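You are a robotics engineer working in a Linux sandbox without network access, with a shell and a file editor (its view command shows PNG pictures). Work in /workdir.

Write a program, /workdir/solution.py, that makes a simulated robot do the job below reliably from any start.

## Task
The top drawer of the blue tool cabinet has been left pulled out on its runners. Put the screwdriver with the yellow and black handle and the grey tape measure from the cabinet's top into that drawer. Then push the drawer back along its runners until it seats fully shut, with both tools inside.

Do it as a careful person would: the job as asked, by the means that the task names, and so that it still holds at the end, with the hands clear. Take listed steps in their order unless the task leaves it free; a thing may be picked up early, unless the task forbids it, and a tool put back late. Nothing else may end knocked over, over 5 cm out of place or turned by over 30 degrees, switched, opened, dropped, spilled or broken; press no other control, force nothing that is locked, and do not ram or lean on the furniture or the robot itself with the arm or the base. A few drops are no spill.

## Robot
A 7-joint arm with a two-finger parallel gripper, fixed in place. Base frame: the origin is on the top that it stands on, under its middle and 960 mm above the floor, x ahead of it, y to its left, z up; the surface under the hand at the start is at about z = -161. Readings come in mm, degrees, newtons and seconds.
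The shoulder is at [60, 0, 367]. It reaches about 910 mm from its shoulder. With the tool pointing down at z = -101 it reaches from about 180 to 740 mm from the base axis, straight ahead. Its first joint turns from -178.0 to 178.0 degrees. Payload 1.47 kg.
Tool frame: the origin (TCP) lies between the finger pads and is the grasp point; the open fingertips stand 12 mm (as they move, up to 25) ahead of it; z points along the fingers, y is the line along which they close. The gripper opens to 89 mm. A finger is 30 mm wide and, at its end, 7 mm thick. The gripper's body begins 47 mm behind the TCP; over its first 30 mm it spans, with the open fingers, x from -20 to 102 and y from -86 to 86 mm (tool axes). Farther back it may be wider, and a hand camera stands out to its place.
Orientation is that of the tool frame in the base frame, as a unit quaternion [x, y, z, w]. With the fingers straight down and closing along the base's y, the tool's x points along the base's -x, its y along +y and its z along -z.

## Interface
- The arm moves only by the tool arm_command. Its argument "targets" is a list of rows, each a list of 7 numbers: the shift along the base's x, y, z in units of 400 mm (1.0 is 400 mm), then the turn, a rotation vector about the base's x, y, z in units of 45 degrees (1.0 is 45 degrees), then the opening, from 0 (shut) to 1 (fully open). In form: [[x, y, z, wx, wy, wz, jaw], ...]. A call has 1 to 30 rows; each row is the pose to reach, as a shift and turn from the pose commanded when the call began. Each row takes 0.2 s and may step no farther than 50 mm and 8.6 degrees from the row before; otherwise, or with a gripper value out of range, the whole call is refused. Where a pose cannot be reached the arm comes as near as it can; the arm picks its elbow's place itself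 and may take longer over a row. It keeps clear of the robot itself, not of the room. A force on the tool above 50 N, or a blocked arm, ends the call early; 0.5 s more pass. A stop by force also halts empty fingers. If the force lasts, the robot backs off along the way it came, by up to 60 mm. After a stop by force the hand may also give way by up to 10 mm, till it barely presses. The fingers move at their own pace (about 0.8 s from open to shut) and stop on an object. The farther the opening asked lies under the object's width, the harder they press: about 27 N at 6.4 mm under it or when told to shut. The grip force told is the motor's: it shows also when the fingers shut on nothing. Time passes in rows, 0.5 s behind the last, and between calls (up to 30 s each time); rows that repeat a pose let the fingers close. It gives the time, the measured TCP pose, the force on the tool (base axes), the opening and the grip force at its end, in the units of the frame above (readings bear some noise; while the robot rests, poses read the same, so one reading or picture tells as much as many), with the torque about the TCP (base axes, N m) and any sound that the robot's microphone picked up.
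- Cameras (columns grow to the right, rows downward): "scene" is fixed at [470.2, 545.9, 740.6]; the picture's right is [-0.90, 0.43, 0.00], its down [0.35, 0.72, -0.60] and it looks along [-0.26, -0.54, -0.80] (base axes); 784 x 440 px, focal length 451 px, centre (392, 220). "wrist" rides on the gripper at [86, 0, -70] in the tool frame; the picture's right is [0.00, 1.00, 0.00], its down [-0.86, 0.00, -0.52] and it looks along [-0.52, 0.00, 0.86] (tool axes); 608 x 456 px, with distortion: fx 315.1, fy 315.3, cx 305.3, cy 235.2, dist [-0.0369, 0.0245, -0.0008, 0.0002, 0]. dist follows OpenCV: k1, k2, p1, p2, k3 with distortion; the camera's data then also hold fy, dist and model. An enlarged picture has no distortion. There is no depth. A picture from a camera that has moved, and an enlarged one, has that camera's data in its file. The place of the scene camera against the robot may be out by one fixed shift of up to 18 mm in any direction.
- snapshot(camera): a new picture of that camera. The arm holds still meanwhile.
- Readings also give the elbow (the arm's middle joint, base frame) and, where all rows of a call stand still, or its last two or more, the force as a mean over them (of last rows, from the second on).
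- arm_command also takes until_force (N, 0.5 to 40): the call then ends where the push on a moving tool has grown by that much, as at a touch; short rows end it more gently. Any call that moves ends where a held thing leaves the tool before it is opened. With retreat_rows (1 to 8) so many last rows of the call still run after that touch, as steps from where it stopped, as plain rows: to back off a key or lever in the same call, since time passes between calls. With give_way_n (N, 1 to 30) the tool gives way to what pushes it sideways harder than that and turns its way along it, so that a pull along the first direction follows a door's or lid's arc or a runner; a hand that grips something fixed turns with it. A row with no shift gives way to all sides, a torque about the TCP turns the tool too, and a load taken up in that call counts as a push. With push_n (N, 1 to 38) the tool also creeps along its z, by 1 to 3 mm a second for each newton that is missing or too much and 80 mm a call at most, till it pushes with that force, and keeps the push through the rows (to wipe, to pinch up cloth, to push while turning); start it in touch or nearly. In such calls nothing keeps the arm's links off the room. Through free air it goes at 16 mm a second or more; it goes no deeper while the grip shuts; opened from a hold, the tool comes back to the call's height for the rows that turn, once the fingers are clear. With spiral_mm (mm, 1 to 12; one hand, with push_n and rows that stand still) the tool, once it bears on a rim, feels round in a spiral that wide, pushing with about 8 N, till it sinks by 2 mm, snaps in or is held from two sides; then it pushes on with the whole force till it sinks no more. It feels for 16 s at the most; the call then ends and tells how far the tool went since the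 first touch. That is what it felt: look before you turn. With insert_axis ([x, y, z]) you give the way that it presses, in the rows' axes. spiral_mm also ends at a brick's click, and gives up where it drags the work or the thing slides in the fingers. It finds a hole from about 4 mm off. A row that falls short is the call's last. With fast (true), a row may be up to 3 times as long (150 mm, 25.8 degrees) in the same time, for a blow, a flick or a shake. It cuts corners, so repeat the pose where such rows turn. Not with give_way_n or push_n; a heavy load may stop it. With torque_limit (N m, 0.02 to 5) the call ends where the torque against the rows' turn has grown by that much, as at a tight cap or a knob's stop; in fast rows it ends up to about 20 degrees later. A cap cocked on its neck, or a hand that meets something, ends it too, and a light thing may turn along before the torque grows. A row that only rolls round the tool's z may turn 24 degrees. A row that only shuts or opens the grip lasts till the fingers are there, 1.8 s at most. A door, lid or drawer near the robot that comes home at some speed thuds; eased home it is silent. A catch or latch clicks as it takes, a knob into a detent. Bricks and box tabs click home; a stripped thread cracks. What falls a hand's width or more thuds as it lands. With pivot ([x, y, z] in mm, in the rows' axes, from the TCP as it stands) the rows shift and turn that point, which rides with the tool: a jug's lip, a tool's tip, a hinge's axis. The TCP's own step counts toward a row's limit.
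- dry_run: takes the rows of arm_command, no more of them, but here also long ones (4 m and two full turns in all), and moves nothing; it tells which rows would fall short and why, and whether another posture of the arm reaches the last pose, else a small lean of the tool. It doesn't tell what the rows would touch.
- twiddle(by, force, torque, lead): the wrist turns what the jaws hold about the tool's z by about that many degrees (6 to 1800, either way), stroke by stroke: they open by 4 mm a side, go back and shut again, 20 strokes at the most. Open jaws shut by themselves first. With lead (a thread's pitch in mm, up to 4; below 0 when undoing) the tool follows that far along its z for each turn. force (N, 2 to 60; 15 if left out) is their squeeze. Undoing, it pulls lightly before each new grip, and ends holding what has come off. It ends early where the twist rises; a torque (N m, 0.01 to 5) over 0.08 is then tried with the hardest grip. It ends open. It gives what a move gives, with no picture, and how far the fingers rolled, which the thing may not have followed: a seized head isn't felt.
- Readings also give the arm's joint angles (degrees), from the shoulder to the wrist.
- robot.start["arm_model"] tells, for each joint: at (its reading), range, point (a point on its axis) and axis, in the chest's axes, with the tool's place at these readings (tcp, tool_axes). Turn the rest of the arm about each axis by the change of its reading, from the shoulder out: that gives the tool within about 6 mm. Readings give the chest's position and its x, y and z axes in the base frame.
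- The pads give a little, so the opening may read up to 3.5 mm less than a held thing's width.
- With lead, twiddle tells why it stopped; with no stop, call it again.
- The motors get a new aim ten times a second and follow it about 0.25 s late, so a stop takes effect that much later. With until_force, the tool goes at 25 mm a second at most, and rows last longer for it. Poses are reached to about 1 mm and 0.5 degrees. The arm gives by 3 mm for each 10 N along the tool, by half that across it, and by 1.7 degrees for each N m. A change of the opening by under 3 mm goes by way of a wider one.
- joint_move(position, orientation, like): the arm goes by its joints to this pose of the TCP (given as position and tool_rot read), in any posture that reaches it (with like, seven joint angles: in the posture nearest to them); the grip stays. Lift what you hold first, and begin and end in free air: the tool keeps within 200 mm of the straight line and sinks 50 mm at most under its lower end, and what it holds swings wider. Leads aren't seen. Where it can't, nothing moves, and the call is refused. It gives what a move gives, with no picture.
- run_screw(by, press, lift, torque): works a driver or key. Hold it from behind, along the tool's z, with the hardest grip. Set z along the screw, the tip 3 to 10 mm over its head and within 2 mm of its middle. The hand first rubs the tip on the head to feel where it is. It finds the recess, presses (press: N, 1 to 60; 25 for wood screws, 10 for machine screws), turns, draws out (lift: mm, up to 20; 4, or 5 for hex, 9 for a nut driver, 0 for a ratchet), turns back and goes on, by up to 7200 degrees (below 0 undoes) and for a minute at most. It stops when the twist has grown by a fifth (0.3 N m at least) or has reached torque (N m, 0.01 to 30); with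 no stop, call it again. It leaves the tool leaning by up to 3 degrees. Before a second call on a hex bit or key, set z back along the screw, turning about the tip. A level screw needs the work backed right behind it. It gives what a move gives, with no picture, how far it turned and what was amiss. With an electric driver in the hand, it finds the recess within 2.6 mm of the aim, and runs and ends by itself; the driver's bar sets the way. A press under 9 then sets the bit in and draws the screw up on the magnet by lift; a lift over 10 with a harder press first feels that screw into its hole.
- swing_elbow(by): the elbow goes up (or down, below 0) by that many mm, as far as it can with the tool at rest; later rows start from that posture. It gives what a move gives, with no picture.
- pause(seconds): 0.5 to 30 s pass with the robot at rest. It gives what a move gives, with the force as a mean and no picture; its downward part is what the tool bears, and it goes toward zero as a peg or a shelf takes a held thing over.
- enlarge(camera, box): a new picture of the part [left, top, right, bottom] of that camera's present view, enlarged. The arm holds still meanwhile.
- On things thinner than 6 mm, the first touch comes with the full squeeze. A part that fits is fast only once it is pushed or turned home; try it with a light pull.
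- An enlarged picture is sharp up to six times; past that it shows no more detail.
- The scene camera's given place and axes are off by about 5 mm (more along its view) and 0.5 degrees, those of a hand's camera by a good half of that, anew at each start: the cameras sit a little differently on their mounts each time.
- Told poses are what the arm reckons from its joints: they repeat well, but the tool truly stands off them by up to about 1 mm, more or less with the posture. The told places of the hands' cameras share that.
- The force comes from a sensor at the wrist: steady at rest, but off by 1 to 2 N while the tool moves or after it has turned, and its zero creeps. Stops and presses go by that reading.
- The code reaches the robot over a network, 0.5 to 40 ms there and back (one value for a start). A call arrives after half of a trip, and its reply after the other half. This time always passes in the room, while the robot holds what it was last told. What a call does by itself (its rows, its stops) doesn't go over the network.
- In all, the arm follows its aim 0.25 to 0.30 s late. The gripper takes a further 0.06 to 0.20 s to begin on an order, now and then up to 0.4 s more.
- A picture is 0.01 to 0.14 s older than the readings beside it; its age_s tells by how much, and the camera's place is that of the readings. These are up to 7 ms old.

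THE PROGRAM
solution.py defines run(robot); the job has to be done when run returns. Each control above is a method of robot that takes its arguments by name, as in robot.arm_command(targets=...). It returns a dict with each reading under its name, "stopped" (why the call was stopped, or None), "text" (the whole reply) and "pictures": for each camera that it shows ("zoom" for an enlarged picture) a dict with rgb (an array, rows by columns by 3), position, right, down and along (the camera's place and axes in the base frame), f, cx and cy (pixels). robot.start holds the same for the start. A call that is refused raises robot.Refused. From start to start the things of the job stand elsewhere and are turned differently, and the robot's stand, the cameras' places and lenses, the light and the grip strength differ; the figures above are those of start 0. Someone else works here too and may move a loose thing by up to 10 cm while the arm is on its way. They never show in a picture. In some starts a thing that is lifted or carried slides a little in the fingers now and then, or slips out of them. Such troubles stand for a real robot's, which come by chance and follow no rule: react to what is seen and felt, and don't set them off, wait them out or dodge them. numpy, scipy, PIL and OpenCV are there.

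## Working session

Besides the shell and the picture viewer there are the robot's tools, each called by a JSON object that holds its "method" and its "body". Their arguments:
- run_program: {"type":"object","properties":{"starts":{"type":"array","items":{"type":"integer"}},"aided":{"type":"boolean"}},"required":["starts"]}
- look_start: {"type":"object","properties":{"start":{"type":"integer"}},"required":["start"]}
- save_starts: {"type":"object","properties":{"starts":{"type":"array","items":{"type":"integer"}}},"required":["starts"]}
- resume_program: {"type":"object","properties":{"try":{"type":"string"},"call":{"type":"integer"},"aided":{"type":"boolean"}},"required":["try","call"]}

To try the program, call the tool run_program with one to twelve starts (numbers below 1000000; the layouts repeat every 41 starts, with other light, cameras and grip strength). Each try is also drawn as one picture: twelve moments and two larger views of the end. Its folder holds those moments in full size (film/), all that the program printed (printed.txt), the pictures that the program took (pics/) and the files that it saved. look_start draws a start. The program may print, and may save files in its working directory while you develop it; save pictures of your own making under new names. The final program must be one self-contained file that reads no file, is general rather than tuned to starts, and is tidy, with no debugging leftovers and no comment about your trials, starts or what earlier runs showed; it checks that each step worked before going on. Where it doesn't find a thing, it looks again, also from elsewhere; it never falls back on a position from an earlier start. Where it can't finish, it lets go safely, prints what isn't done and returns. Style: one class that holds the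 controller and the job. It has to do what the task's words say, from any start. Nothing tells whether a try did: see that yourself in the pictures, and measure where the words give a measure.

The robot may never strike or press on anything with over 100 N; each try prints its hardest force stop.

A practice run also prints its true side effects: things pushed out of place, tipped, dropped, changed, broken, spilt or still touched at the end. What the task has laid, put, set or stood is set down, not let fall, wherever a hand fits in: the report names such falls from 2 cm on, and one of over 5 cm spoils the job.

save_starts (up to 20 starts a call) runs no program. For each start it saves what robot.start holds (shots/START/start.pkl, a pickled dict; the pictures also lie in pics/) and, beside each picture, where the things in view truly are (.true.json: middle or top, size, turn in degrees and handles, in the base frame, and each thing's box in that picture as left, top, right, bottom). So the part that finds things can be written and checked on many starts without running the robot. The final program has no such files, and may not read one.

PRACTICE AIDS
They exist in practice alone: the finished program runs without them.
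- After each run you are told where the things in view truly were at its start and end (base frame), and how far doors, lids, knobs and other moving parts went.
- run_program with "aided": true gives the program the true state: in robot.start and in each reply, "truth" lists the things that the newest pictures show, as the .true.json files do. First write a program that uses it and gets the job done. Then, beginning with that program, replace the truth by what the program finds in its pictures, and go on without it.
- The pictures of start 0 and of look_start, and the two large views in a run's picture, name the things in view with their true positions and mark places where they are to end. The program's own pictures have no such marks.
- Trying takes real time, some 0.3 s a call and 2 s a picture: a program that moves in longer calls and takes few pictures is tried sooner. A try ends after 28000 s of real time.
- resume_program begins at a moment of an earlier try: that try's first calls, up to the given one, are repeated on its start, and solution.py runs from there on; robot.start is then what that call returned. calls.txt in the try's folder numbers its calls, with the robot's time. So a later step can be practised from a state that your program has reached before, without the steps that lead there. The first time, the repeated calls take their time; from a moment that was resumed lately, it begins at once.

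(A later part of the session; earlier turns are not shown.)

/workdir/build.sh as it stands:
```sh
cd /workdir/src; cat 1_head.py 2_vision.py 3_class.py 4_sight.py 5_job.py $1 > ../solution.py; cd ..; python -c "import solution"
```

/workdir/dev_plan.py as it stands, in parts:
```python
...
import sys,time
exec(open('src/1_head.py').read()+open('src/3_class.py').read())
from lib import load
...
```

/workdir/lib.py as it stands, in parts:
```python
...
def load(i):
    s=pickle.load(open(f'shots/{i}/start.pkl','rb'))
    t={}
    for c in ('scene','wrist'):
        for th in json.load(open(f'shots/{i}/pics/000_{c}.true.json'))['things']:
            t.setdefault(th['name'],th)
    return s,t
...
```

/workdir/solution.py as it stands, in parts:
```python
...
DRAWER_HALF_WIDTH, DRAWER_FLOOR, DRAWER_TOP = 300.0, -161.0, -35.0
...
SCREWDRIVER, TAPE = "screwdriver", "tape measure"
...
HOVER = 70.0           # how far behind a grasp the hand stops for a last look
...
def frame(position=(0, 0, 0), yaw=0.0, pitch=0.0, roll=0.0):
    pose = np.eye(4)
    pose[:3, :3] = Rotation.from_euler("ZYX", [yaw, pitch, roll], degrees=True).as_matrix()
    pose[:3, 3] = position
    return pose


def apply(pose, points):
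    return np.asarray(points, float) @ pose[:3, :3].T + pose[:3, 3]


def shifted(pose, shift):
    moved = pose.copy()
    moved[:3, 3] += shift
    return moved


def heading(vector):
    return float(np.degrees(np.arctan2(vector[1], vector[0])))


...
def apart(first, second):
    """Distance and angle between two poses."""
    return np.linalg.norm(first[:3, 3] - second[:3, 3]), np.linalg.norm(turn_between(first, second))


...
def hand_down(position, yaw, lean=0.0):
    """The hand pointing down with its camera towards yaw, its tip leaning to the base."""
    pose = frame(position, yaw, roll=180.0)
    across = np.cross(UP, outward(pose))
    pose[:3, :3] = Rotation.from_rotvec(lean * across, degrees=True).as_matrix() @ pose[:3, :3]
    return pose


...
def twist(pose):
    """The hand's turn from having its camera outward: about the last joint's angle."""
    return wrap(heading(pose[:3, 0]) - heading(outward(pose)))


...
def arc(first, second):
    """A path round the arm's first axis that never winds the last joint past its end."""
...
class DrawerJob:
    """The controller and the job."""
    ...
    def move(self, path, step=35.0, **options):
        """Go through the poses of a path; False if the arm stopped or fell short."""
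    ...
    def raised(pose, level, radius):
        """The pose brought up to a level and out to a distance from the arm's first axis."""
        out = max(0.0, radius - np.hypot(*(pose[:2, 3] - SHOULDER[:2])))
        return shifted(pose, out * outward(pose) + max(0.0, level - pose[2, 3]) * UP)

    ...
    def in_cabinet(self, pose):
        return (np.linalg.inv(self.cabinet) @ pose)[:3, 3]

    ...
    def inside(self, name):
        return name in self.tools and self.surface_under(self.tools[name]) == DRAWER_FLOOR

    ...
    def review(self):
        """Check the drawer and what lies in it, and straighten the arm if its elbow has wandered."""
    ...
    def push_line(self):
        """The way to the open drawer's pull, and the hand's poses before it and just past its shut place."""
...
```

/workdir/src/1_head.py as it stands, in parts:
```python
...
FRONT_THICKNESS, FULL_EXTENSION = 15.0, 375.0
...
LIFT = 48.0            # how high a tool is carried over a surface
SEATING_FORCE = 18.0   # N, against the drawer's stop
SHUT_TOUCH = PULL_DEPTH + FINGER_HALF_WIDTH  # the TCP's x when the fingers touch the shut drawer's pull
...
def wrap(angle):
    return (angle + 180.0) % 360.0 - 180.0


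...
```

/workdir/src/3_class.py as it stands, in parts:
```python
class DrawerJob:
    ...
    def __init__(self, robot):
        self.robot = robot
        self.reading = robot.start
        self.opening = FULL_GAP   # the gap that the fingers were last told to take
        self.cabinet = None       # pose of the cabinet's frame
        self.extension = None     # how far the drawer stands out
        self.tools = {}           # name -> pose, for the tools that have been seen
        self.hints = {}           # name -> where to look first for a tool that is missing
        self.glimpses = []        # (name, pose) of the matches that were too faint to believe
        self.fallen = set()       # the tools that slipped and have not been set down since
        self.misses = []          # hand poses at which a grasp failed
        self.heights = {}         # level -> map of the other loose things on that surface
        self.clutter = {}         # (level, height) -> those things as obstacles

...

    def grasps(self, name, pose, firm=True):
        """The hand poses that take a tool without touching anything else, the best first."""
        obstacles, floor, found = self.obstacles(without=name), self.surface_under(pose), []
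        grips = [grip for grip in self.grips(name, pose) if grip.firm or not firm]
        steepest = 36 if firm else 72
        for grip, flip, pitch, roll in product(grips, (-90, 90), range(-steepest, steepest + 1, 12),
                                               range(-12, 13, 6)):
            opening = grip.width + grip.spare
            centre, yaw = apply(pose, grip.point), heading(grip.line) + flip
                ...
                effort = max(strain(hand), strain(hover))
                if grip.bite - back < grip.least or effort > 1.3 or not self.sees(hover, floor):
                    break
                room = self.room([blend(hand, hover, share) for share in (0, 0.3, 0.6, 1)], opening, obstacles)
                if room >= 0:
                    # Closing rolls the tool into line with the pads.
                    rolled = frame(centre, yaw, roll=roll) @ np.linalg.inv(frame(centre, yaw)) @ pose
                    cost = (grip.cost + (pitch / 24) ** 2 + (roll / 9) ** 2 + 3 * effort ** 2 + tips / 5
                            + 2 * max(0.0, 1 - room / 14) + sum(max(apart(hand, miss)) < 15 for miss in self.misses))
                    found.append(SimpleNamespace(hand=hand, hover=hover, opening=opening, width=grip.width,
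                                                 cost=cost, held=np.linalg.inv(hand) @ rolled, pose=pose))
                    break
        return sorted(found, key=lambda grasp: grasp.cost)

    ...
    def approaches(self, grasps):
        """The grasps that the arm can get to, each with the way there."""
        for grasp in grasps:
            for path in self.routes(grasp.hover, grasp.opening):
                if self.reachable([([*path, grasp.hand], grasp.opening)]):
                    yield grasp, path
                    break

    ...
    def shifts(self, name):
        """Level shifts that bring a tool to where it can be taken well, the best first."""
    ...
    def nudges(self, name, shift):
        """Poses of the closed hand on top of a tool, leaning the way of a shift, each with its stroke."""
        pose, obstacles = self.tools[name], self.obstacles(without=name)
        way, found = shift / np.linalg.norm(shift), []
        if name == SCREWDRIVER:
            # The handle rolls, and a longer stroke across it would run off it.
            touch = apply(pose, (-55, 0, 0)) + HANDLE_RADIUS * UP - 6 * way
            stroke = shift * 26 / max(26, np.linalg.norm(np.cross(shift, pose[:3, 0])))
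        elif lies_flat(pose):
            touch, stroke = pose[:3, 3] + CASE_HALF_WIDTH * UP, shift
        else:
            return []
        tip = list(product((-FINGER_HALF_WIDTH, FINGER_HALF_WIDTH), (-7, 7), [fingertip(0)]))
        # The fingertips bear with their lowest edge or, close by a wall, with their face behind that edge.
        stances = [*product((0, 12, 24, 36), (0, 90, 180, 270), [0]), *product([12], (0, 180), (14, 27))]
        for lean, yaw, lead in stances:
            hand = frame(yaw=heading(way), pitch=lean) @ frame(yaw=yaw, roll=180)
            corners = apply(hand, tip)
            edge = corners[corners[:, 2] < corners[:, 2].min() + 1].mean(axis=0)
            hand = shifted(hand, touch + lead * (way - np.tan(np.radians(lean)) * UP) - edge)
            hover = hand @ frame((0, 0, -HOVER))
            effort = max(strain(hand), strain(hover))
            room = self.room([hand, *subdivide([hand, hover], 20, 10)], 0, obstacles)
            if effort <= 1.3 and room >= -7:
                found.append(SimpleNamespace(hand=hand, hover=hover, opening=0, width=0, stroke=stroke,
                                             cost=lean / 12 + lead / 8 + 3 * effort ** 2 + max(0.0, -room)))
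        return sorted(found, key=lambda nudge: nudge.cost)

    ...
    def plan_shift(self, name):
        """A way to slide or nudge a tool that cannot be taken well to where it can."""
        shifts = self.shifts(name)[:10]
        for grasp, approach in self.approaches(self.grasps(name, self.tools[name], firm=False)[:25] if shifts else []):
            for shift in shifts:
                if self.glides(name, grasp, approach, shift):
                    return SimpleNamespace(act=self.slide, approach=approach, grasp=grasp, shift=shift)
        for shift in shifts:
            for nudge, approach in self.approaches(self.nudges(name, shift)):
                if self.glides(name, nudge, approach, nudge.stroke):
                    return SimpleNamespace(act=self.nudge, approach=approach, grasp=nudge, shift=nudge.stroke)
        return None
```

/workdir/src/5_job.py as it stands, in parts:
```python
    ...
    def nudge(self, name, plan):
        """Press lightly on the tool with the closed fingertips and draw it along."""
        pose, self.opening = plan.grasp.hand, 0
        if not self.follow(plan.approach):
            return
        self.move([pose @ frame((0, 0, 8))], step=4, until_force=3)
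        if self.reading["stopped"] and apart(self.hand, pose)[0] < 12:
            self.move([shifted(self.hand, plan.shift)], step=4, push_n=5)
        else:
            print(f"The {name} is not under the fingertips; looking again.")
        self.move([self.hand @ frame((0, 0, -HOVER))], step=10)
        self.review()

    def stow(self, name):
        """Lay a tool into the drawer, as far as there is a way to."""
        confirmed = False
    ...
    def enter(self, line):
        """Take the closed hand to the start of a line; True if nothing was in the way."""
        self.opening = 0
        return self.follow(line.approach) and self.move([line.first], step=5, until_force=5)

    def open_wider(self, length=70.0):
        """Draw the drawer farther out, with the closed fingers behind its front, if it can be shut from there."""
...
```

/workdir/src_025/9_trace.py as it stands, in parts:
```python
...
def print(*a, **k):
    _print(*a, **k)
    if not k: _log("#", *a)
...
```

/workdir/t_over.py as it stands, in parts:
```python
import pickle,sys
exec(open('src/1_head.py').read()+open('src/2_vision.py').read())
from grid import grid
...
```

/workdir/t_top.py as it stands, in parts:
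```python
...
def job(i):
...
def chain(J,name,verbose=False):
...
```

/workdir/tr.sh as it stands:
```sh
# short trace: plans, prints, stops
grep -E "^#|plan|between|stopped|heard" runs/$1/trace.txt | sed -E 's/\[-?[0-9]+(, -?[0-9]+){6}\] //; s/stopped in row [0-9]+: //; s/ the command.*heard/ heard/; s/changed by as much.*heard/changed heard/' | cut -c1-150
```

```bash
cd /workdir && sh build.sh 9_trace.py && cat > /tmp/testwall.py <<'E'

_stow=DrawerJob.stow
_once=[]
def _stow2(self,name):
    _stow(self,name)
    if _once or name!=SCREWDRIVER: return
    _once.append(1)
    self.review()
    pose=self.tools[name];way=self.cabinet[:3,0];spot=self.in_cabinet(pose@frame((-45,0,0)))
    front=int(abs(self.robot.start["position"][0]))%2==0
    print("TEST front" if front else "TEST back",spot.round())
    if not front:
        self.open_wider();self.review();print("ext",self.extension)
        pose=self.tools[name];spot=self.in_cabinet(pose@frame((-45,0,0)))
    sign=1 if front else -1
    h=lambda x,z:hand_down(apply(self.cabinet,(x,spot[1],z)),heading(way)+90)
    if abs(twist(h(100,0)))>100: h=lambda x,z:hand_down(apply(self.cabinet,(x,spot[1],z)),heading(way)-90)
    x0=max(70,spot[0]-35) if front else spot[0]+35
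    z=DRAWER_FLOOR+30
    self.opening=0
    self.move(arc(self.hand,h(x0,120)));self.move([h(x0,z)],step=5,until_force=5)
    if front:
        lean=lambda x:shifted(frame(apply(self.cabinet,(x,spot[1],z)),heading(way),pitch=-25)@frame(yaw=heading(h(0,0)[:3,0])-heading(way),roll=180),0)
        self.move([lean(130)],step=4,until_force=6);self.move([lean(160)],step=3,until_force=4);self.move([lean(130),h(110,z)],step=10)
    else: self.move([h(85,z)],step=4,until_force=6)
    self.move([self.raised(self.hand,120,0)])
    if not front:
        line=self.push_line(self.extension+SHUT_TOUCH+25,SHUT_TOUCH+220);self.enter(line);self.move([line.last],step=5,until_force=15);self.move([self.raised(shifted(self.hand,20*way),120,0)])
        self.extension=220;self.heights.pop(DRAWER_FLOOR)
    self.fallen.add(name);self.review()
    print("now at",self.in_cabinet(self.tools[name]@frame((-45,0,0))).round() if name in self.tools else None)
    _stow(self,name)
DrawerJob.stow=_stow2
E
cat /tmp/testwall.py >> solution.py; python3 -c "
import pickle
print([(i,int(abs(pickle.load(open(f'shots/{i}/start.pkl','rb'))['position'][0]))%2) for i in range(12)])"
```

```text
[(0, 0), (1, 0), (2, 1), (3, 1), (4, 0), (5, 1), (6, 0), (7, 0), (8, 0), (9, 1), (10, 1), (11, 1)]
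```

{"method": "run_program", "body": {"starts": [0,3,4,8,9,11], "aided": true}}

```text
start 0: the program ran to its end; ended at 215 s after 114 calls; force stops 1, the hardest at 50 N; side effects: none; picture: runs/026_start0/film.png
truly, at the start (base frame, mm): cross screwdriver middle [218.0, 208.0, 15.0], turned -30.0 degrees; top tool cabinet drawer middle [459.0, 176.0, -119.0], slid to 220.0 (shut 0.0, open 375.0); tape measure middle [354.0, -95.0, 33.0], turned 10.0 degrees; hex key set middle [478.0, 214.0, -147.0], turned 144.0 degrees; insulating tape middle [218.0, -218.0, 10.0], turned 135.0 degrees; hex key middle [358.0, 115.0, -159.0], turned 168.0 degrees
truly, at the end (base frame, mm): top tool cabinet drawer middle [303.0, 21.0, -119.0], slid to -0.0 (shut 0.0, open 375.0)
truly, parts that move: top tool cabinet drawer slides from 0 (shut) to 375 (open) mm: 220 at the start, -0 to 220.3 on the way, -0 at the end
The screwdriver is not between the fingers; looking again.
TEST front [  70.  -62. -146.]
now at [  71.  -62. -146.]
Both tools are in the drawer and it is shut.

start 3: the program ran to its end; ended at 228 s after 115 calls; force stops 0; side effects: none; picture: runs/026_start3/film.png
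truly, at the start (base frame, mm): cross screwdriver middle [255.0, -30.0, 15.0], turned 130.0 degrees; top tool cabinet drawer middle [459.0, 176.0, -119.0], slid to 220.0 (shut 0.0, open 375.0); tape measure middle [387.0, -120.0, 33.0], turned -129.0 degrees; hex key set middle [478.0, 214.0, -147.0], turned 144.0 degrees; hex key middle [287.0, 266.0, -159.0], turned 132.0 degrees; hex key middle [358.0, 115.0, -159.0], turned 168.0 degrees
truly, at the end (base frame, mm): top tool cabinet drawer middle [303.0, 21.0, -119.0], slid to -0.0 (shut 0.0, open 375.0)
truly, parts that move: top tool cabinet drawer slides from 0 (shut) to 375 (open) mm: 220 at the start, -0 to 290.9 on the way, -0 at the end
TEST back [ 105. -103. -146.]
ext 292.0
now at [  -4.  -75. -146.]
Both tools are in the drawer and it is shut.

start 4: the program ran to its end; ended at 291 s after 161 calls; force stops 0; side effects: none; picture: runs/026_start4/film.png
truly, at the start (base frame, mm): cross screwdriver middle [42.0, -243.0, 15.0], turned -151.0 degrees; top tool cabinet drawer middle [349.0, -200.0, -119.0], slid to 220.0 (shut 0.0, open 375.0); tape measure middle [80.0, -432.0, 33.0], turned 104.0 degrees; insulating tape middle [-100.0, -369.0, 10.0], turned 90.0 degrees; hex key middle [235.0, -172.0, -159.0], turned 123.0 degrees
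truly, at the end (base frame, mm): top tool cabinet drawer middle [129.0, -200.0, -119.0], slid to -0.0 (shut 0.0, open 375.0)
truly, parts that move: top tool cabinet drawer slides from 0 (shut) to 375 (open) mm: 220 at the start, -0 to 220 on the way, -0 at the end; second tool cabinet drawer slides from 0 (shut) to 375 (open) mm: 0 at the start, 0 to 0 on the way, 0 at the end
TEST front [ 102. -116. -146.]
now at [ 145. -155. -146.]
Both tools are in the drawer and it is shut.

start 8: the program ran to its end; ended at 340 s after 191 calls; force stops 0; side effects: none; picture: runs/026_start8/film.png
truly, at the start (base frame, mm): cross screwdriver middle [140.0, 228.0, 15.0], turned -69.0 degrees; top tool cabinet drawer middle [349.0, 200.0, -119.0], slid to 220.0 (shut 0.0, open 375.0); tape measure middle [34.0, 386.0, 33.0], turned 133.0 degrees; hex key set middle [389.0, 214.0, -147.0], turned 99.0 degrees; hex key middle [235.0, 228.0, -159.0], turned 123.0 degrees
truly, at the end (base frame, mm): top tool cabinet drawer middle [129.0, 200.0, -119.0], slid to -0.0 (shut 0.0, open 375.0)
truly, parts that move: top tool cabinet drawer slides from 0 (shut) to 375 (open) mm: 220 at the start, -0 to 220.1 on the way, -0 at the end; second tool cabinet drawer slides from 0 (shut) to 375 (open) mm: 0 at the start, 0 to 0 on the way, 0 at the end; third tool cabinet drawer slides from 0 (shut) to 375 (open) mm: 0 at the start, 0 to 0 on the way, 0 at the end
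The screwdriver slipped out of the fingers; looking for it.
TEST front [ 103.  -98. -146.]
now at [ 184.  -97. -146.]
The tape measure slipped out of the fingers; looking for it.
The tape measure slipped out of the fingers; looking for it.
Not done: the screwdriver fell into the drawer and could not be laid down again.

start 9: the program ran to its end; ended at 362 s after 201 calls; force stops 0; side effects: none; picture: runs/026_start9/film.png
truly, at the start (base frame, mm): cross screwdriver middle [296.0, 2.0, 15.0], turned -80.0 degrees; top tool cabinet drawer middle [388.0, 176.0, -119.0], slid to 220.0 (shut 0.0, open 375.0); tape measure middle [358.0, -241.0, 33.0], turned -86.0 degrees; hex key middle [217.0, 266.0, -159.0], turned 132.0 degrees; hex key set middle [407.0, 214.0, -147.0], turned 144.0 degrees; hex key middle [287.0, 115.0, -159.0], turned 168.0 degrees
truly, at the end (base frame, mm): top tool cabinet drawer middle [233.0, 21.0, -119.0], slid to -0.0 (shut 0.0, open 375.0)
truly, parts that move: top tool cabinet drawer slides from 0 (shut) to 375 (open) mm: 220 at the start, -0 to 290.5 on the way, -0 at the end; second tool cabinet drawer slides from 0 (shut) to 375 (open) mm: 0 at the start, 0 to 0 on the way, 0 at the end; third tool cabinet drawer slides from 0 (shut) to 375 (open) mm: 0 at the start, 0 to 0 on the way, 0 at the end
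TEST back [ 106. -112. -146.]
ext 292.00000000000006
now at [  59. -148. -146.]
Both tools are in the drawer and it is shut.

start 11: the program ran to its end; ended at 228 s after 117 calls; force stops 0; side effects: none; picture: runs/026_start11/film.png
truly, at the start (base frame, mm): cross screwdriver middle [231.0, 30.0, 15.0], turned 148.0 degrees; top tool cabinet drawer middle [353.0, 212.0, -119.0], slid to 220.0 (shut 0.0, open 375.0); tape measure middle [262.0, -182.0, 33.0], turned 16.0 degrees; hex key set middle [372.0, 250.0, -147.0], turned 144.0 degrees
truly, at the end (base frame, mm): top tool cabinet drawer middle [197.0, 56.0, -119.0], slid to -0.0 (shut 0.0, open 375.0)
truly, parts that move: top tool cabinet drawer slides from 0 (shut) to 375 (open) mm: 220 at the start, -0 to 291.6 on the way, -0 at the end
TEST back [ 104. -107. -146.]
ext 292.00000000000006
now at [  33.  -95. -146.]
Both tools are in the drawer and it is shut.
```

```bash
cd /workdir && for r in 026_start0 026_start3 026_start4 026_start8 026_start9; do echo == $r; sh tr.sh $r | sed -n '/TEST/,$p' | grep -v "tape measure" | sed -E 's/ +plan plan_//; s/array//; s/ +/ /g; s/the force on the tool changed.*/touch/' | cut -c1-120; done
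```

```text
== 026_start0
# TEST front [ 70. -62. -146.]
 . arm 7 89.3 [482.3, 107.2, -107.8] F [-0.7, -0.3, 1.2] gap 0.0 touch
 . arm 17 90.3 [483.3, 108.4, -107.2] F [0.6, 0.7, 2.0] gap 0.0 touch
 . arm 22 91.2 [482.9, 107.0, -107.5] F [0.0, -0.1, 0.5] gap 0.0 touch
 . arm 11 92.4 [495.2, 119.0, -111.7] F [-0.2, 0.8, 1.2] gap 0.0 the force on the tool passed its limit at 
# now at [ 71. -62. -146.]
transfer screwdriver 0.8s ('cost 3.5', 'put', ([ 115., 173., -129.]))
transfer screwdriver 0.8s ('cost 4.0', 'put', ([ 110., 160., -129.]))
 between screwdriver 0.39 [2.2 0. ]
 . arm 13 135.6 [356.0, 292.9, -128.3] F [0.0, 0.0, 0.0] gap 31.2 touch
 . arm 13 177.7 [547.8, 88.6, -107.4] F [-0.3, -0.1, -2.7] gap 31.9 touch
 . arm 20 211.9 [426.7, 139.7, -49.4] F [0.2, 0.6, -0.2] gap 0.0 touch
# Both tools are in the drawer and it is shut.
== 026_start3
# TEST back [ 105. -103. -146.]
# ext 292.0
# now at [ -4. -75. -146.]
transfer screwdriver 1.9s None
shift screwdriver 3.8s ('cost 4.2', 'slide', ([ 33., -38., 0.]))
transfer screwdriver 0.6s ('cost 4.1', 'put', ([ 100., -166., -127.]))
 between screwdriver 0.31 [5.9 0.5]
 . arm 13 146.3 [575.7, 57.0, -126.8] F [-0.1, -0.6, 0.7] gap 28.0 touch
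 . arm 13 189.6 [360.9, 275.6, -107.6] F [-0.3, 0.1, -3.0] gap 32.0 touch
 . arm 21 224.9 [424.7, 140.2, -48.1] F [0.9, 1.1, -0.2] gap 0.0 touch
# Both tools are in the drawer and it is shut.
== 026_start4
# TEST front [ 102. -116. -146.]
# now at [ 145. -155. -146.]
transfer screwdriver 10.0s ('cost 3.9', 'put', ([ 115., -212., -127.]))
transfer screwdriver 20.9s None
shift screwdriver 5.0s ('cost 5.2', 'slide', ([-12., -22., 0.]))
 between screwdriver 0.22 [ 4.9 11. ]
 . arm 5 141.3 [327.8, -359.5, -132.6] F [-0.5, 0.2, 0.8] gap 33.9 touch
transfer screwdriver 1.1s ('cost 1.9', 'put', ([ 104., -118., -134.]))
transfer screwdriver 3.9s ('cost 3.6', 'put', ([ 113., 166., -131.]))
 between screwdriver 0.42 [1.1 0.5]
 . arm 13 195.6 [359.7, -36.4, -131.1] F [-0.3, 0.2, -1.1] gap 32.8 touch
 . arm 13 253.7 [348.4, -363.0, -108.1] F [0.1, -0.4, -2.1] gap 31.9 touch
 . arm 21 287.9 [299.9, -201.6, -48.2] F [1.3, -0.2, -0.7] gap 0.0 touch
# Both tools are in the drawer and it is shut.
== 026_start8
# TEST front [ 103. -98. -146.]
 . arm 11 98.1 [399.8, 102.4, -130.0] F [0.1, 0.1, -0.2] gap 0.0 touch
# now at [ 184. -97. -146.]
transfer screwdriver 0.3s None
shift screwdriver 2.6s None
 . arm 16 151.2 [366.2, 379.8, -59.1] F [-0.5, -0.5, -0.5] gap 0.0 the held thing left the tool; the command
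 . arm 22 185.9 [374.9, 317.0, -59.7] F [0.7, -0.1, 0.4] gap 0.0 the held thing left the tool; the commande
 . arm 13 230.3 [352.0, 121.5, -107.6] F [-0.1, -0.1, -3.0] gap 32.0 touch
transfer screwdriver 0.3s None
shift screwdriver 0.8s None
transfer screwdriver 0.3s None
shift screwdriver 0.8s None
 . arm 21 336.6 [299.9, 200.7, -47.9] F [0.6, 0.1, 0.3] gap 0.0 touch
# Not done: the screwdriver fell into the drawer and could not be laid down again.
== 026_start9
# TEST back [ 106. -112. -146.]
# ext 292.00000000000006
# now at [ 59. -148. -146.]
transfer screwdriver 19.3s None
shift screwdriver 4.3s ('cost 4.5', 'slide', ([-23., 10., 0.]))
transfer screwdriver 20.9s None
shift screwdriver 4.7s ('cost 6.6', 'slide', ([-23., 11., 0.]))
 between screwdriver 0.39 [2. 1.]
transfer screwdriver 14.2s None
shift screwdriver 4.8s ('cost 3.3', 'slide', ([-23., 11., 0.]))
transfer screwdriver 13.4s None
shift screwdriver 4.6s ('cost 2.8', 'slide', ([-23., 11., 0.]))
 between screwdriver 0.30 [1. 1.]
transfer screwdriver 0.7s ('cost 3.5', 'put', ([ 108., 134., -131.]))
transfer screwdriver 0.7s ('cost 3.2', 'put', ([ 101., 116., -129.]))
 between screwdriver 0.31 [2.5 0.5]
 . arm 13 276.2 [305.5, 260.2, -127.3] F [0.0, -0.6, 0.6] gap 34.0 touch
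 . arm 13 322.9 [502.0, 65.8, -107.3] F [-0.1, 0.1, -2.7] gap 32.0 touch
 . arm 20 359.1 [352.5, 143.5, -48.9] F [0.3, 0.6, -0.1] gap 0.0 touch
# Both tools are in the drawer and it is shut.
```

```bash
cd /workdir && grep -n -B3 "now at" runs/026_start8/trace.txt | cut -c1-100; cat > /tmp/dbg.py <<'E'
import sys
sys.argv=['x'];__name__='m'
exec(open('t_top.py').read())
S=pickle.load(open('runs/026_start8/shots.pkl','rb'))
for k,s in enumerate(S):
    if SCREWDRIVER in s['tools'] and k and (np.linalg.inv(s['cabinet'])@s['tools'][SCREWDRIVER])[0,3]>170: break
print(k)
J=job(8);J.cabinet=s['cabinet'];J.tools=s['tools'];J.clutter=s['clutter'];J.extension=s['ext'];n=SCREWDRIVER;p=J.tools[n]
print(J.extension,J.in_cabinet(p).round(),wrap(heading(p[:3,0])-heading(J.cabinet[:3,0])))
for key,b in J.clutter.items():
    for o in b: print(key,J.in_cabinet(frame(o[:3])).round(),np.round(o[5:8]))
for sh in J.shifts(n): print((J.cabinet[:3,:3].T@sh).round(),len(J.nudges(n,sh)))
pickle.dump((J.cabinet,J.tools,J.clutter,J.extension),open('/tmp/s8.pkl','wb'))
E
OMP_NUM_THREADS=1 python3 /tmp/dbg.py
```

```text
74-   . arm 10 115.0 [398.9, 66.8, 120.5] F [0.7, 0.5, 0.6] gap 88.9 [-20, 4, 30, 155, -4, 22, -57] 
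75-   . snapshot 11
76-       screw -161 0.41 [ 434.   59. -146.] -90
77:# now at [ 184.  -97. -146.]
12
219.99999999999994 [ 183. -142. -146.] -90.09722427196571
(0.0, 30) [-197.  182.   15.] [ 0.  0. 15.]
(-161.0, 30) [ 150.   19. -146.] [22. 55. 15.]
(-161.0, 6) [  59.  176. -158.] [46.  5.  3.]
(-161.0, 6) [ -21.   65. -158.] [10. 20.  3.]
(-161.0, 6) [ 166.   44. -158.] [2. 0. 3.]
(-161.0, 6) [ 142.   59. -158.] [18. 12.  3.]
(-161.0, 6) [ 170.   32. -158.] [2. 0. 3.]
(-161.0, 6) [ 174.   22. -158.] [0. 0. 3.]
(-161.0, 6) [ 146.   18. -158.] [0. 0. 3.]
(-161.0, 6) [ 178.   12. -158.] [2. 0. 3.]
(-161.0, 6) [ 182.    2. -158.] [0. 0. 3.]
(-161.0, 6) [  16.   10. -158.] [ 4. 19.  3.]
(-161.0, 6) [ 184.  -84. -158.] [66. 14.  3.]
(-161.0, 6) [ 192. -212. -158.] [30. 10.  3.]
[-78. -45.   0.] 0
```

```bash
cd /workdir && python3 - <<'E'
p='src/3_class.py';s=open(p).read()
s=s.replace('''        shifts = self.shifts(name)[:10]
        for grasp, approach in self.approaches(self.grasps(name, self.tools[name], firm=False)[:25] if shifts else []):
''','''        pose, shifts = self.tools[name], self.shifts(name)[:10]
        off_middle = self.in_cabinet(pose)[0] - (self.extension - FRONT_THICKNESS) / 2
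        if self.inside(name) and abs(off_middle) > 50:
            shifts.append(-np.sign(off_middle) * ROLL_STROKE * self.cabinet[:3, 0])
        for grasp, approach in self.approaches(self.grasps(name, pose, firm=False)[:25] if shifts else []):
''')
s=s.replace('''            # The handle rolls, and a longer stroke across it would run off it.
''','')
s=s.replace("stroke = shift * 26 / max(26, np.linalg.norm(np.cross(shift, pose[:3, 0])))","stroke = shift * ROLL_STROKE / max(ROLL_STROKE, np.linalg.norm(np.cross(shift, pose[:3, 0])))")
open(p,'w').write(s)
p='src/1_head.py';s=open(p).read()
s=s.replace("SEATING_FORCE = 18.0 ","ROLL_STROKE = 26.0     # how far a fingertip can roll the screwdriver's handle without running off it\nSEATING_FORCE = 18.0 ")
open(p,'w').write(s)
E
cat > /tmp/dbg.py <<'E'
import sys
sys.argv=['x'];__name__='m'
exec(open('t_top.py').read())
J=job(8);J.cabinet,J.tools,J.clutter,J.extension=pickle.load(open('/tmp/s8.pkl','rb'))
print(chain(J,SCREWDRIVER,True),J.in_cabinet(J.tools[SCREWDRIVER]))
E
OMP_NUM_THREADS=1 python3 /tmp/dbg.py; sh build.sh 9_trace.py; sed -i 's/front=int(abs(self.robot.start\["position"\]\[0\]))%2==0/front=True/; s/    self.review()\n    pose=self.tools/&/' /tmp/testwall.py; sed -i 's/^    print("TEST front" if front/    if spot[0]<90: return\n&/; s/lean(160)/lean(166)/' /tmp/testwall.py; cat /tmp/testwall.py >> solution.py
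```

```text
    nudge [-26.  -0.  -0.] [ 0.21  0.   -0.98]
    nudge [-26. -15.   0.] [ 0.51  0.29 -0.81]
    nudge [-26.   0.   0.] [ 0.21 -0.   -0.98]
    nudge [-26.  15.   0.] [ 0.  0. -1.]
nnnnT [ 131.43251248 -142.45041053 -145.5       ]
```

{"method": "run_program", "body": {"starts": [8,11,13,17,21], "aided": true}}

```text
start 8: the program ran to its end; ended at 285 s after 154 calls; force stops 0; side effects: none; picture: runs/027_start8/film.png
truly, at the start (base frame, mm): cross screwdriver middle [140.0, 228.0, 15.0], turned -69.0 degrees; top tool cabinet drawer middle [349.0, 200.0, -119.0], slid to 220.0 (shut 0.0, open 375.0); tape measure middle [34.0, 386.0, 33.0], turned 133.0 degrees; hex key set middle [389.0, 214.0, -147.0], turned 99.0 degrees; hex key middle [235.0, 228.0, -159.0], turned 123.0 degrees
truly, at the end (base frame, mm): top tool cabinet drawer middle [129.0, 200.0, -119.0], slid to -0.0 (shut 0.0, open 375.0)
truly, parts that move: top tool cabinet drawer slides from 0 (shut) to 375 (open) mm: 220 at the start, -0 to 250.1 on the way, -0 at the end; second tool cabinet drawer slides from 0 (shut) to 375 (open) mm: 0 at the start, 0 to 0 on the way, 0 at the end; third tool cabinet drawer slides from 0 (shut) to 375 (open) mm: 0 at the start, 0 to 0 on the way, 0 at the end
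TEST front [ 105. -112. -146.]
now at [ 175. -147. -146.]
The screwdriver slipped out of the fingers; looking for it.
Both tools are in the drawer and it is shut.

start 11: the program ran to its end; ended at 253 s after 134 calls; force stops 0; side effects: none; picture: runs/027_start11/film.png
truly, at the start (base frame, mm): cross screwdriver middle [231.0, 30.0, 15.0], turned 148.0 degrees; top tool cabinet drawer middle [353.0, 212.0, -119.0], slid to 220.0 (shut 0.0, open 375.0); tape measure middle [262.0, -182.0, 33.0], turned 16.0 degrees; hex key set middle [372.0, 250.0, -147.0], turned 144.0 degrees
truly, at the end (base frame, mm): top tool cabinet drawer middle [197.0, 56.0, -119.0], slid to -0.0 (shut 0.0, open 375.0)
truly, parts that move: top tool cabinet drawer slides from 0 (shut) to 375 (open) mm: 220 at the start, -0 to 220 on the way, -0 at the end
TEST front [ 106. -106. -146.]
now at [ 146.  -70. -146.]
Both tools are in the drawer and it is shut.

start 13: the program ran to its end; ended at 309 s after 165 calls; force stops 0; side effects: none; picture: runs/027_start13/film.png
truly, at the start (base frame, mm): cross screwdriver middle [449.0, -120.0, 15.0], turned 54.0 degrees; top tool cabinet drawer middle [459.0, 176.0, -119.0], slid to 220.0 (shut 0.0, open 375.0); tape measure middle [299.0, 3.0, 33.0], turned 170.0 degrees; hex key set middle [478.0, 214.0, -147.0], turned 144.0 degrees; hex key middle [358.0, 115.0, -159.0], turned 168.0 degrees
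truly, at the end (base frame, mm): top tool cabinet drawer middle [303.0, 21.0, -119.0], slid to -0.0 (shut 0.0, open 375.0)
truly, parts that move: top tool cabinet drawer slides from 0 (shut) to 375 (open) mm: 220 at the start, -0 to 221.7 on the way, -0 at the end
TEST front [ 103. -205. -146.]
now at [  52. -192. -146.]
The tape measure slipped out of the fingers; looking for it.
Both tools are in the drawer and it is shut.

start 17: the program ran to its end; ended at 269 s after 152 calls; force stops 0; side effects: none; picture: runs/027_start17/film.png
truly, at the start (base frame, mm): cross screwdriver middle [221.0, -158.0, 15.0], turned -145.0 degrees; top tool cabinet drawer middle [459.0, 176.0, -119.0], slid to 220.0 (shut 0.0, open 375.0); tape measure middle [425.0, -58.0, 33.0], turned 121.0 degrees
truly, at the end (base frame, mm): top tool cabinet drawer middle [303.0, 21.0, -119.0], slid to -0.0 (shut 0.0, open 375.0)
truly, parts that move: top tool cabinet drawer slides from 0 (shut) to 375 (open) mm: 220 at the start, -0 to 220.2 on the way, -0 at the end
The screwdriver is not between the fingers; looking again.
TEST front [  99. -138. -146.]
now at [ 135.  -99. -146.]
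Both tools are in the drawer and it is shut.

start 21: the program ran to its end; ended at 191 s after 95 calls; force stops 0; side effects: none; picture: runs/027_start21/film.png
truly, at the start (base frame, mm): cross screwdriver middle [144.0, -358.0, 15.0], turned -24.0 degrees; top tool cabinet drawer middle [449.0, -200.0, -119.0], slid to 220.0 (shut 0.0, open 375.0); tape measure middle [226.0, -150.0, 33.0], turned 73.0 degrees; insulating tape middle [0.0, -365.0, 10.0], turned 90.0 degrees
truly, at the end (base frame, mm): top tool cabinet drawer middle [229.0, -200.0, -119.0], slid to -0.0 (shut 0.0, open 375.0)
truly, parts that move: top tool cabinet drawer slides from 0 (shut) to 375 (open) mm: 220 at the start, -0 to 221 on the way, -0 at the end
TEST front [ 103. -116. -146.]
now at [ 159. -139. -146.]
Both tools are in the drawer and it is shut.
```

```bash
cd /workdir && for r in 027_start8 027_start13; do echo == $r; sh tr.sh $r | sed -n '/TEST/,$p' | grep -v "tape measure" | sed -E 's/ +plan plan_//; s/array//; s/ +/ /g; s/the force on the tool changed.*/touch/' | cut -c1-120; done; sed -n '/now at/,$p' runs/027_start8/trace.txt | sed -E 's/\[-?[0-9]+(, -?[0-9]+){6}\] //' | head -32 | cut -c1-120
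```

```text
== 027_start8
# TEST front [ 105. -112. -146.]
# now at [ 175. -147. -146.]
transfer screwdriver 0.9s ('cost 3.5', 'put', ([ 138., 140., -129.]))
transfer screwdriver 0.9s ('cost 3.4', 'put', ([ 138., 160., -129.]))
transfer screwdriver 0.8s ('cost 3.3', 'put', ([ 116., -167., -127.]))
transfer screwdriver 0.8s ('cost 3.4', 'put', ([ 101., -47., -127.]))
 between screwdriver 0.29 [1. 1.5]
 . arm 20 160.3 [371.3, 110.9, -78.9] F [-0.1, 0.5, 0.2] gap 0.0 the held thing left the tool; the command
# The screwdriver slipped out of the fingers; looking for it.
transfer screwdriver 0.8s ('cost 3.2', 'put', ([ 147., -194., -127.]))
transfer screwdriver 0.8s ('cost 2.1', 'put', ([ 127., -185., -131.]))
 between screwdriver 0.22 [1. 1.5]
 . arm 13 198.1 [377.1, 16.0, -131.1] F [-0.3, 0.1, 0.1] gap 30.0 touch
 . arm 14 244.2 [365.0, 100.8, -106.9] F [0.0, 0.0, -2.6] gap 32.0 touch
 . arm 20 282.2 [299.9, 200.3, -48.5] F [0.8, 0.0, -0.4] gap 0.0 touch
# Both tools are in the drawer and it is shut.
== 027_start13
# TEST front [ 103. -205. -146.]
 . arm 7 65.9 [585.2, 8.3, -117.5] F [-0.2, 0.3, 0.2] gap 0.0 touch
 . arm 16 68.4 [607.2, 28.5, -122.8] F [0.1, -0.3, 0.8] gap 0.0 touch
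 . arm 22 69.9 [614.3, 34.9, -122.8] F [1.7, 0.0, 2.2] gap 0.0 touch
# now at [ 52. -192. -146.]
transfer screwdriver 0.7s ('cost 4.6', 'put', ([ 101., 154., -127.]))
transfer screwdriver 0.2s None
shift screwdriver 5.3s ('cost 3.8', 'slide', ([23., 10., 0.]))
 between screwdriver 0.10 [8.2 2. ]
 . arm 5 111.3 [532.4, 67.8, -132.5] F [-0.6, -0.1, 0.3] gap 34.0 touch
transfer screwdriver 0.7s ('cost 2.5', 'put', ([ 107., 171., -129.]))
transfer screwdriver 0.7s ('cost 2.5', 'put', ([ 107., 171., -129.]))
transfer screwdriver 0.7s ('cost 2.5', 'put', ([ 107., 171., -129.]))
transfer screwdriver 0.6s ('cost 2.4', 'put', ([ 101., 136., -129.]))
 between screwdriver 0.47 [6.1 0.5]
 . arm 13 198.4 [365.3, 273.1, -128.1] F [0.4, 0.1, -0.9] gap 29.7 touch
 . arm 16 235.7 [527.6, 96.0, -68.8] F [-0.1, 0.2, 0.1] gap 0.0 the held thing left the tool; the command
 . arm 13 268.7 [556.4, 67.3, -108.2] F [0.5, -0.2, -2.7] gap 32.0 touch
 . arm 20 305.9 [425.0, 140.3, -48.8] F [1.0, 0.8, -0.7] gap 0.0 touch
# Both tools are in the drawer and it is shut.
# now at [ 175. -147. -146.]
     plan plan_transfer screwdriver 0.9s ('cost 3.5', 'put', array([ 138.,  140., -129.]))
   . arm 8 88.7 [375.3, 35.9, 19.9] F [0.2, -0.5, 0.2] gap 58.9 
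   . arm 18 92.8 [374.3, 37.1, -65.1] F [0.3, 0.1, -0.2] gap 58.9 
   . snapshot 7
       screw -161 0.26 [ 387.   39. -146.] -160
   . arm 8 95.8 [417.1, 42.6, 119.6] F [-0.1, 0.1, 0.4] gap 58.9 
   . arm 1 96.9 [417.2, 42.6, 119.6] F [0.1, 0.3, 0.7] gap 88.9 
   . snapshot 8
       screw -161 0.50 [ 386.   39. -146.] -158
     plan plan_transfer screwdriver 0.9s ('cost 3.4', 'put', array([ 138.,  160., -129.]))
   . arm 7 100.9 [379.4, 35.8, 20.2] F [-0.1, -0.5, -0.6] gap 58.9 
   . arm 18 105.0 [378.8, 36.0, -65.7] F [0.3, 0.4, 0.6] gap 58.9 
   . snapshot 9
       screw -161 0.28 [ 492.   75. -146.] 17
   . arm 8 108.7 [522.3, 80.0, 120.5] F [0.5, 0.4, 1.2] gap 58.9 
   . arm 1 110.0 [521.2, 80.6, 120.4] F [0.1, 0.4, 0.8] gap 88.9 
   . snapshot 10
       screw -161 0.16 [ 388.   39. -146.] -158
   . arm 9 112.7 [521.8, 79.8, 120.0] F [0.1, 0.5, 0.4] gap 88.9 
   . snapshot 11
       screw -161 0.26 [ 387.   40. -146.] -159
       tape  -161 0.11 [ 458.   78. -128.] -149
   . arm 20 117.9 [521.8, 80.7, 119.9] F [0.2, 0.3, 0.3] gap 88.9 
   . snapshot 12
       screw -161 0.39 [ 389.   38. -146.] -159
   . arm 22 123.5 [129.8, 425.8, 247.9] F [0.3, 0.2, 0.6] gap 88.9 
   . arm 2 124.5 [81.3, 430.5, 260.4] F [0.3, 0.7, 1.2] gap 88.9 
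   . snapshot 13
       tape  0 0.51 [ 35. 389.  33.] 130
   . arm 8 128.8 [-101.3, 449.4, 219.5] F [-0.9, 0.4, 0.6] gap 88.9 
   . snapshot 14
```

```bash
cd /workdir && cat mkresume.py; grep -nE "^   \. (arm|joi|snap)" runs/026_start8/trace.txt | sed -n '50,60p' | cut -c1-80; sed -n '60,75p' runs/026_start8/calls.txt
```

```text
# dev: builds a solution that resumes RUN right after its slip number K
import sys,pickle,os,re
run=sys.argv[1]; K=int(sys.argv[2]) if len(sys.argv)>2 else 0
S=pickle.load(open(f'runs/{run}/shots.pkl','rb'))
L=open(f'runs/{run}/trace.txt').read().split('\n')
i=[k for k,l in enumerate(L) if 'slipped' in l][K]
name='screwdriver' if 'screwdriver' in L[i] else 'tape measure'
t=[l for l in L[:i] if '. arm' in l][-1].split()[3]
call=[l.split()[0] for l in open(f'runs/{run}/calls.txt') if l.split()[1]==t and 'arm_command' in l][0]
os.system('sh build.sh 9_trace.py')
open('solution.py','a').write(f'''
def _locate(self):
    self.cabinet = np.array({S[-1]["cabinet"].tolist()}); self.extension = {S[-1]["ext"]}
    self.fallen.add({name!r}); self.opening = 0
    self.release(48); self.review(); return True
DrawerJob.locate = _locate
''')
print(run,name,'call',call)
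74:   . arm 10 115.0 [398.9, 66.8, 120.5] F [0.7, 0.5, 0.6] gap 88.9 [-20, 4, 30
75:   . snapshot 11
80:   . arm 12 121.7 [374.5, 200.7, 300.1] F [0.5, 0.1, 0.8] gap 88.9 [-18, -25,
81:   . joi 0 123.4 [374.9, 201.4, 300.2] F [0.5, 0.8, 1.4] gap 88.9 [31, -17, 2
82:   . snapshot 12
86:   . arm 20 131.0 [38.9, 386.1, 123.8] F [-0.3, 0.2, -0.1] gap 62.0 [64, 10, 
87:   . snapshot 13
90:   . arm 1 134.3 [33.7, 389.6, 123.2] F [-0.3, 0.4, 0.2] gap 62.0 [64, 11, 28
91:   . arm 14 137.7 [32.9, 389.3, 53.1] F [0.1, -0.4, -0.3] gap 62.0 [75, 24, 1
92:   . snapshot 14
94:   . arm 1 139.0 [33.1, 389.0, 53.3] F [-0.8, -0.1, 0.1] gap 32.0 [76, 24, 14
60 109.2 s dry_run
61 111.0 s arm_command
62 111.0 s snapshot
63 112.4 s dry_run
64 115.0 s arm_command
65 115.0 s snapshot
66 118.8 s dry_run
67 121.7 s arm_command
68 123.4 s joint_move
69 123.4 s snapshot
70 125.3 s dry_run
71 126.5 s dry_run
72 131.0 s arm_command
73 131.0 s snapshot
74 132.3 s dry_run
75 133.6 s dry_run
```

```bash
cd /workdir && sh build.sh 9_trace.py && python3 - <<'E'
import pickle
S=pickle.load(open('runs/026_start8/shots.pkl','rb'))
open('solution.py','a').write(f'''
def _locate(self):
    self.cabinet = np.array({S[-1]["cabinet"].tolist()}); self.extension = 220
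    self.fallen.add(SCREWDRIVER); self.review(); return True
DrawerJob.locate = _locate
''')
E
```

```text
(no output)
```

{"method": "resume_program", "body": {"try": "026_start8", "call": 64, "aided": true}}

```text
start 8: the program ran to its end; ended at 777 s after 326 calls; force stops 0; side effects: none; picture: runs/028_start8/film.png
truly, at the start (base frame, mm): cross screwdriver middle [140.0, 228.0, 15.0], turned -69.0 degrees; top tool cabinet drawer middle [349.0, 200.0, -119.0], slid to 220.0 (shut 0.0, open 375.0); tape measure middle [34.0, 386.0, 33.0], turned 133.0 degrees; hex key set middle [389.0, 214.0, -147.0], turned 99.0 degrees; hex key middle [235.0, 228.0, -159.0], turned 123.0 degrees
truly, at the end (base frame, mm): top tool cabinet drawer middle [129.0, 200.0, -119.0], slid to -0.0 (shut 0.0, open 375.0)
truly, parts that move: top tool cabinet drawer slides from 0 (shut) to 375 (open) mm: 220 at the start, -0 to 220.1 on the way, -0 at the end; second tool cabinet drawer slides from 0 (shut) to 375 (open) mm: 0 at the start, 0 to 0 on the way, 0 at the end; third tool cabinet drawer slides from 0 (shut) to 375 (open) mm: 0 at the start, 0 to 0 on the way, 0 at the end
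The tape measure slipped out of the fingers; looking for it.
The tape measure slipped out of the fingers; looking for it.
Both tools are in the drawer and it is shut.
```

```bash
cd /workdir && grep -E "^#|plan|between|stopped|screw -161" runs/028_start8/trace.txt | sed -E 's/\[-?[0-9]+(, -?[0-9]+){6}\] //; s/ +plan plan_//; s/array//; s/ +/ /g; s/stopped in.*/touch/' | grep -v "transfer screwdriver 0.3s None" | cut -c1-90 | head -64; sed -n 4,16p runs/028_start8/trace.txt | cut -c1-150
```

```text
 screw -161 0.40 [ 435. 61. -146.] -90
 screw -161 0.20 [ 416. 163. -146.] 115
 screw -161 0.54 [ 434. 59. -146.] -89
shift screwdriver 2.1s ('cost 7.1', 'nudge', ([-26., -0., -0.]))
 . arm 20 168.4 [422.4, 113.6, -105.5] F [-0.3, -0.4, 0.4] gap 0.0 touch
 screw -161 0.43 [ 425. 61. -146.] -88
shift screwdriver 3.0s ('cost 7.5', 'nudge', ([-26., -16., 0.]))
 . arm 20 200.8 [412.6, 110.2, -105.0] F [-0.7, 0.3, 1.1] gap 0.0 touch
 screw -161 0.39 [ 424. 61. -146.] -88
shift screwdriver 2.6s ('cost 7.4', 'nudge', ([-25., -16., 0.]))
 . arm 20 232.2 [411.4, 109.2, -105.3] F [-0.2, -0.5, 0.6] gap 0.0 touch
 screw -161 0.43 [ 425. 59. -146.] -88
shift screwdriver 2.5s ('cost 7.8', 'nudge', ([-26., -16., 0.]))
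 . arm 20 263.4 [413.4, 107.9, -104.9] F [-0.1, 0.1, 0.4] gap 0.0 touch
 screw -161 0.49 [ 411. 61. -146.] -85
shift screwdriver 3.7s ('cost 2.0', 'nudge', ([-24., -17., 0.]))
 . arm 20 292.2 [414.7, 121.8, -102.8] F [0.1, -0.1, 1.5] gap 0.0 touch
 screw -161 0.51 [ 411. 60. -146.] -85
shift screwdriver 3.8s ('cost 2.0', 'nudge', ([-25., -17., 0.]))
 . arm 20 317.9 [415.3, 119.8, -103.1] F [-0.1, -0.2, 1.6] gap 0.0 touch
 screw -161 0.50 [ 411. 61. -146.] -85
shift screwdriver 3.7s ('cost 2.0', 'nudge', ([-25., -17., 0.]))
 . arm 20 343.3 [415.7, 121.9, -102.7] F [-0.1, -1.3, 0.9] gap 0.0 touch
 screw -161 0.48 [ 412. 61. -146.] -87
shift screwdriver 2.5s ('cost 2.0', 'nudge', ([-25., -16., 0.]))
 . arm 20 367.3 [418.8, 121.1, -103.0] F [0.3, -0.8, 1.8] gap 0.0 touch
 screw -161 0.48 [ 412. 62. -146.] -85
transfer screwdriver 0.2s None
shift screwdriver 3.3s ('cost 2.0', 'nudge', ([-25., -17., 0.]))
 . arm 20 391.9 [416.8, 123.5, -102.8] F [-0.3, 0.3, 0.4] gap 0.0 touch
 screw -161 0.48 [ 412. 61. -146.] -85
shift screwdriver 3.3s ('cost 2.0', 'nudge', ([-25., -17., 0.]))
 . arm 20 416.6 [415.8, 122.2, -102.8] F [0.0, -0.3, 1.1] gap 0.0 touch
 screw -161 0.43 [ 411. 61. -146.] -87
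transfer screwdriver 0.2s None
shift screwdriver 3.3s ('cost 2.0', 'nudge', ([-25., -16., 0.]))
 . arm 20 441.5 [416.1, 121.7, -102.4] F [-0.1, 0.1, -0.3] gap 0.0 touch
 screw -161 0.49 [ 413. 62. -146.] -88
transfer screwdriver 0.2s None
shift screwdriver 2.4s ('cost 2.0', 'nudge', ([-25., -16., 0.]))
 . arm 20 465.5 [420.0, 122.8, -102.7] F [-0.2, -0.6, 2.3] gap 0.0 touch
 screw -161 0.54 [ 417. 62. -146.] -90
transfer screwdriver 0.2s None
shift screwdriver 2.3s ('cost 5.1', 'nudge', ([-26., -15., 0.]))
 . arm 20 489.6 [426.3, 122.2, -103.6] F [0.2, -0.1, -0.5] gap 0.0 touch
 screw -161 0.44 [ 414. 55. -146.] -88
transfer screwdriver 0.2s None
shift screwdriver 2.0s ('cost 2.0', 'nudge', ([-26., -16., 0.]))
 . arm 20 513.2 [422.1, 115.3, -103.5] F [0.2, -0.3, 0.5] gap 0.0 touch
 screw -161 0.47 [ 410. 48. -146.] -89
transfer screwdriver 0.2s None
shift screwdriver 3.1s ('cost 2.0', 'nudge', ([-26., -15., 0.]))
 . arm 20 538.1 [420.9, 109.0, -104.1] F [-0.2, 0.3, 0.2] gap 0.0 touch
 screw -161 0.43 [ 400. 35. -146.] -87
shift screwdriver 5.8s ('cost 1.0', 'nudge', ([-25., -1., 0.]))
 . arm 20 565.0 [415.2, 89.6, -104.6] F [0.3, -0.4, 1.3] gap 0.0 touch
 screw -161 0.55 [ 389. 34. -146.] -86
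transfer screwdriver 0.9s ('cost 5.5', 'put', ([ 108., 112., -126.]))
 screw -161 0.47 [ 389. 32. -146.] -88
shift screwdriver 5.4s ('cost 5.5', 'slide', ([-22., 12., 0.]))
 between screwdriver 0.18 [4.6 0. ]
 . arm 5 604.8 [386.3, 10.9, -132.5] F [0.1, 0.1, 0.5] gap 33.9 touch
 screw -161 0.20 [ 328. -29. -146.] -116
 screw -161 0.65 [ 371. 43. -146.] -87
       screw -161 0.40 [ 435.   61. -146.] -90
       tape  0 0.33 [ 38. 389.  33.] 129
   . arm 6 123.3 [465.0, 66.1, 120.4] F [0.8, 0.7, 1.3] gap 88.9 [19, 13, -9, 141, 6, 26, -4] 
   . snapshot 1
   . arm 9 126.0 [464.7, 65.8, 119.4] F [0.5, 0.7, 0.3] gap 88.9 [9, 13, 0, 142, -1, 26, -60] 
   . snapshot 2
       screw -161 0.20 [ 416.  163. -146.] 115
   . arm 20 131.3 [464.8, 66.1, 119.8] F [0.7, 0.2, 0.4] gap 88.9 [27, 13, -17, 141, 8, 26, 54] 
   . snapshot 3
   . arm 22 137.2 [128.0, 420.7, 249.3] F [0.6, 0.4, 0.2] gap 88.9 [59, -2, 22, 133, 1, 49, 4] 
   . arm 2 138.3 [81.6, 430.6, 259.7] F [0.4, 0.7, 0.3] gap 88.9 [62, -3, 25, 132, 2, 51, -2] 
   . snapshot 4
       tape  0 0.57 [ 36. 389.  33.] 131
```

```bash
cd /workdir && python3 - <<'E'
p='src/3_class.py';s=open(p).read()
s=s.replace("""                            + 2 * max(0.0, 1 - room / 14) + sum(max(apart(hand, miss)) < 15 for miss in self.misses))""","""                            + 2 * max(0.0, 1 - room / 14) + self.missed(hand))""")
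s=s.replace("""                found.append(SimpleNamespace(hand=hand, hover=hover, opening=0, width=0, stroke=stroke,
                                             cost=lean / 12 + lead / 8 + 3 * effort ** 2 + max(0.0, -room)))
""","""                cost = lean / 12 + lead / 8 + 3 * effort ** 2 + max(0.0, -room) + 2 * self.missed(hand)
                found.append(SimpleNamespace(hand=hand, hover=hover, opening=0, width=0, stroke=stroke, cost=cost))
""")
s=s.replace('''    def grasps(self, name, pose, firm=True):''','''    def missed(self, hand):
        """How often the hand has already failed at about this pose."""
        return sum(max(apart(hand, miss)) < 15 for miss in self.misses)

    def grasps(self, name, pose, firm=True):''')
s=s.replace("# hand poses at which a grasp failed","# hand poses at which a grasp or a nudge failed")
open(p,'w').write(s)
p='src/5_job.py';s=open(p).read()
s=s.replace("""        pose, self.opening = plan.grasp.hand, 0
""","""        pose, before, self.opening = plan.grasp.hand, self.tools[name], 0
""")
s=s.replace("""        self.move([self.hand @ frame((0, 0, -HOVER))], step=10)
        self.review()
""","""        self.move([self.hand @ frame((0, 0, -HOVER))], step=10)
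        self.review()
        if name in self.tools and apart(self.tools[name], before)[0] < 5:
            self.misses.append(pose)
""")
open(p,'w').write(s)
E
sh build.sh; awk 'length>120{print FILENAME": "FNR": "length}' src/[1-5]*.py; python3 -m pyflakes solution.py 2>&1 | head; sh build.sh 9_trace.py
```

```text
src/2_vision.py: 259: 121
python3.13: No module named pyflakes
```

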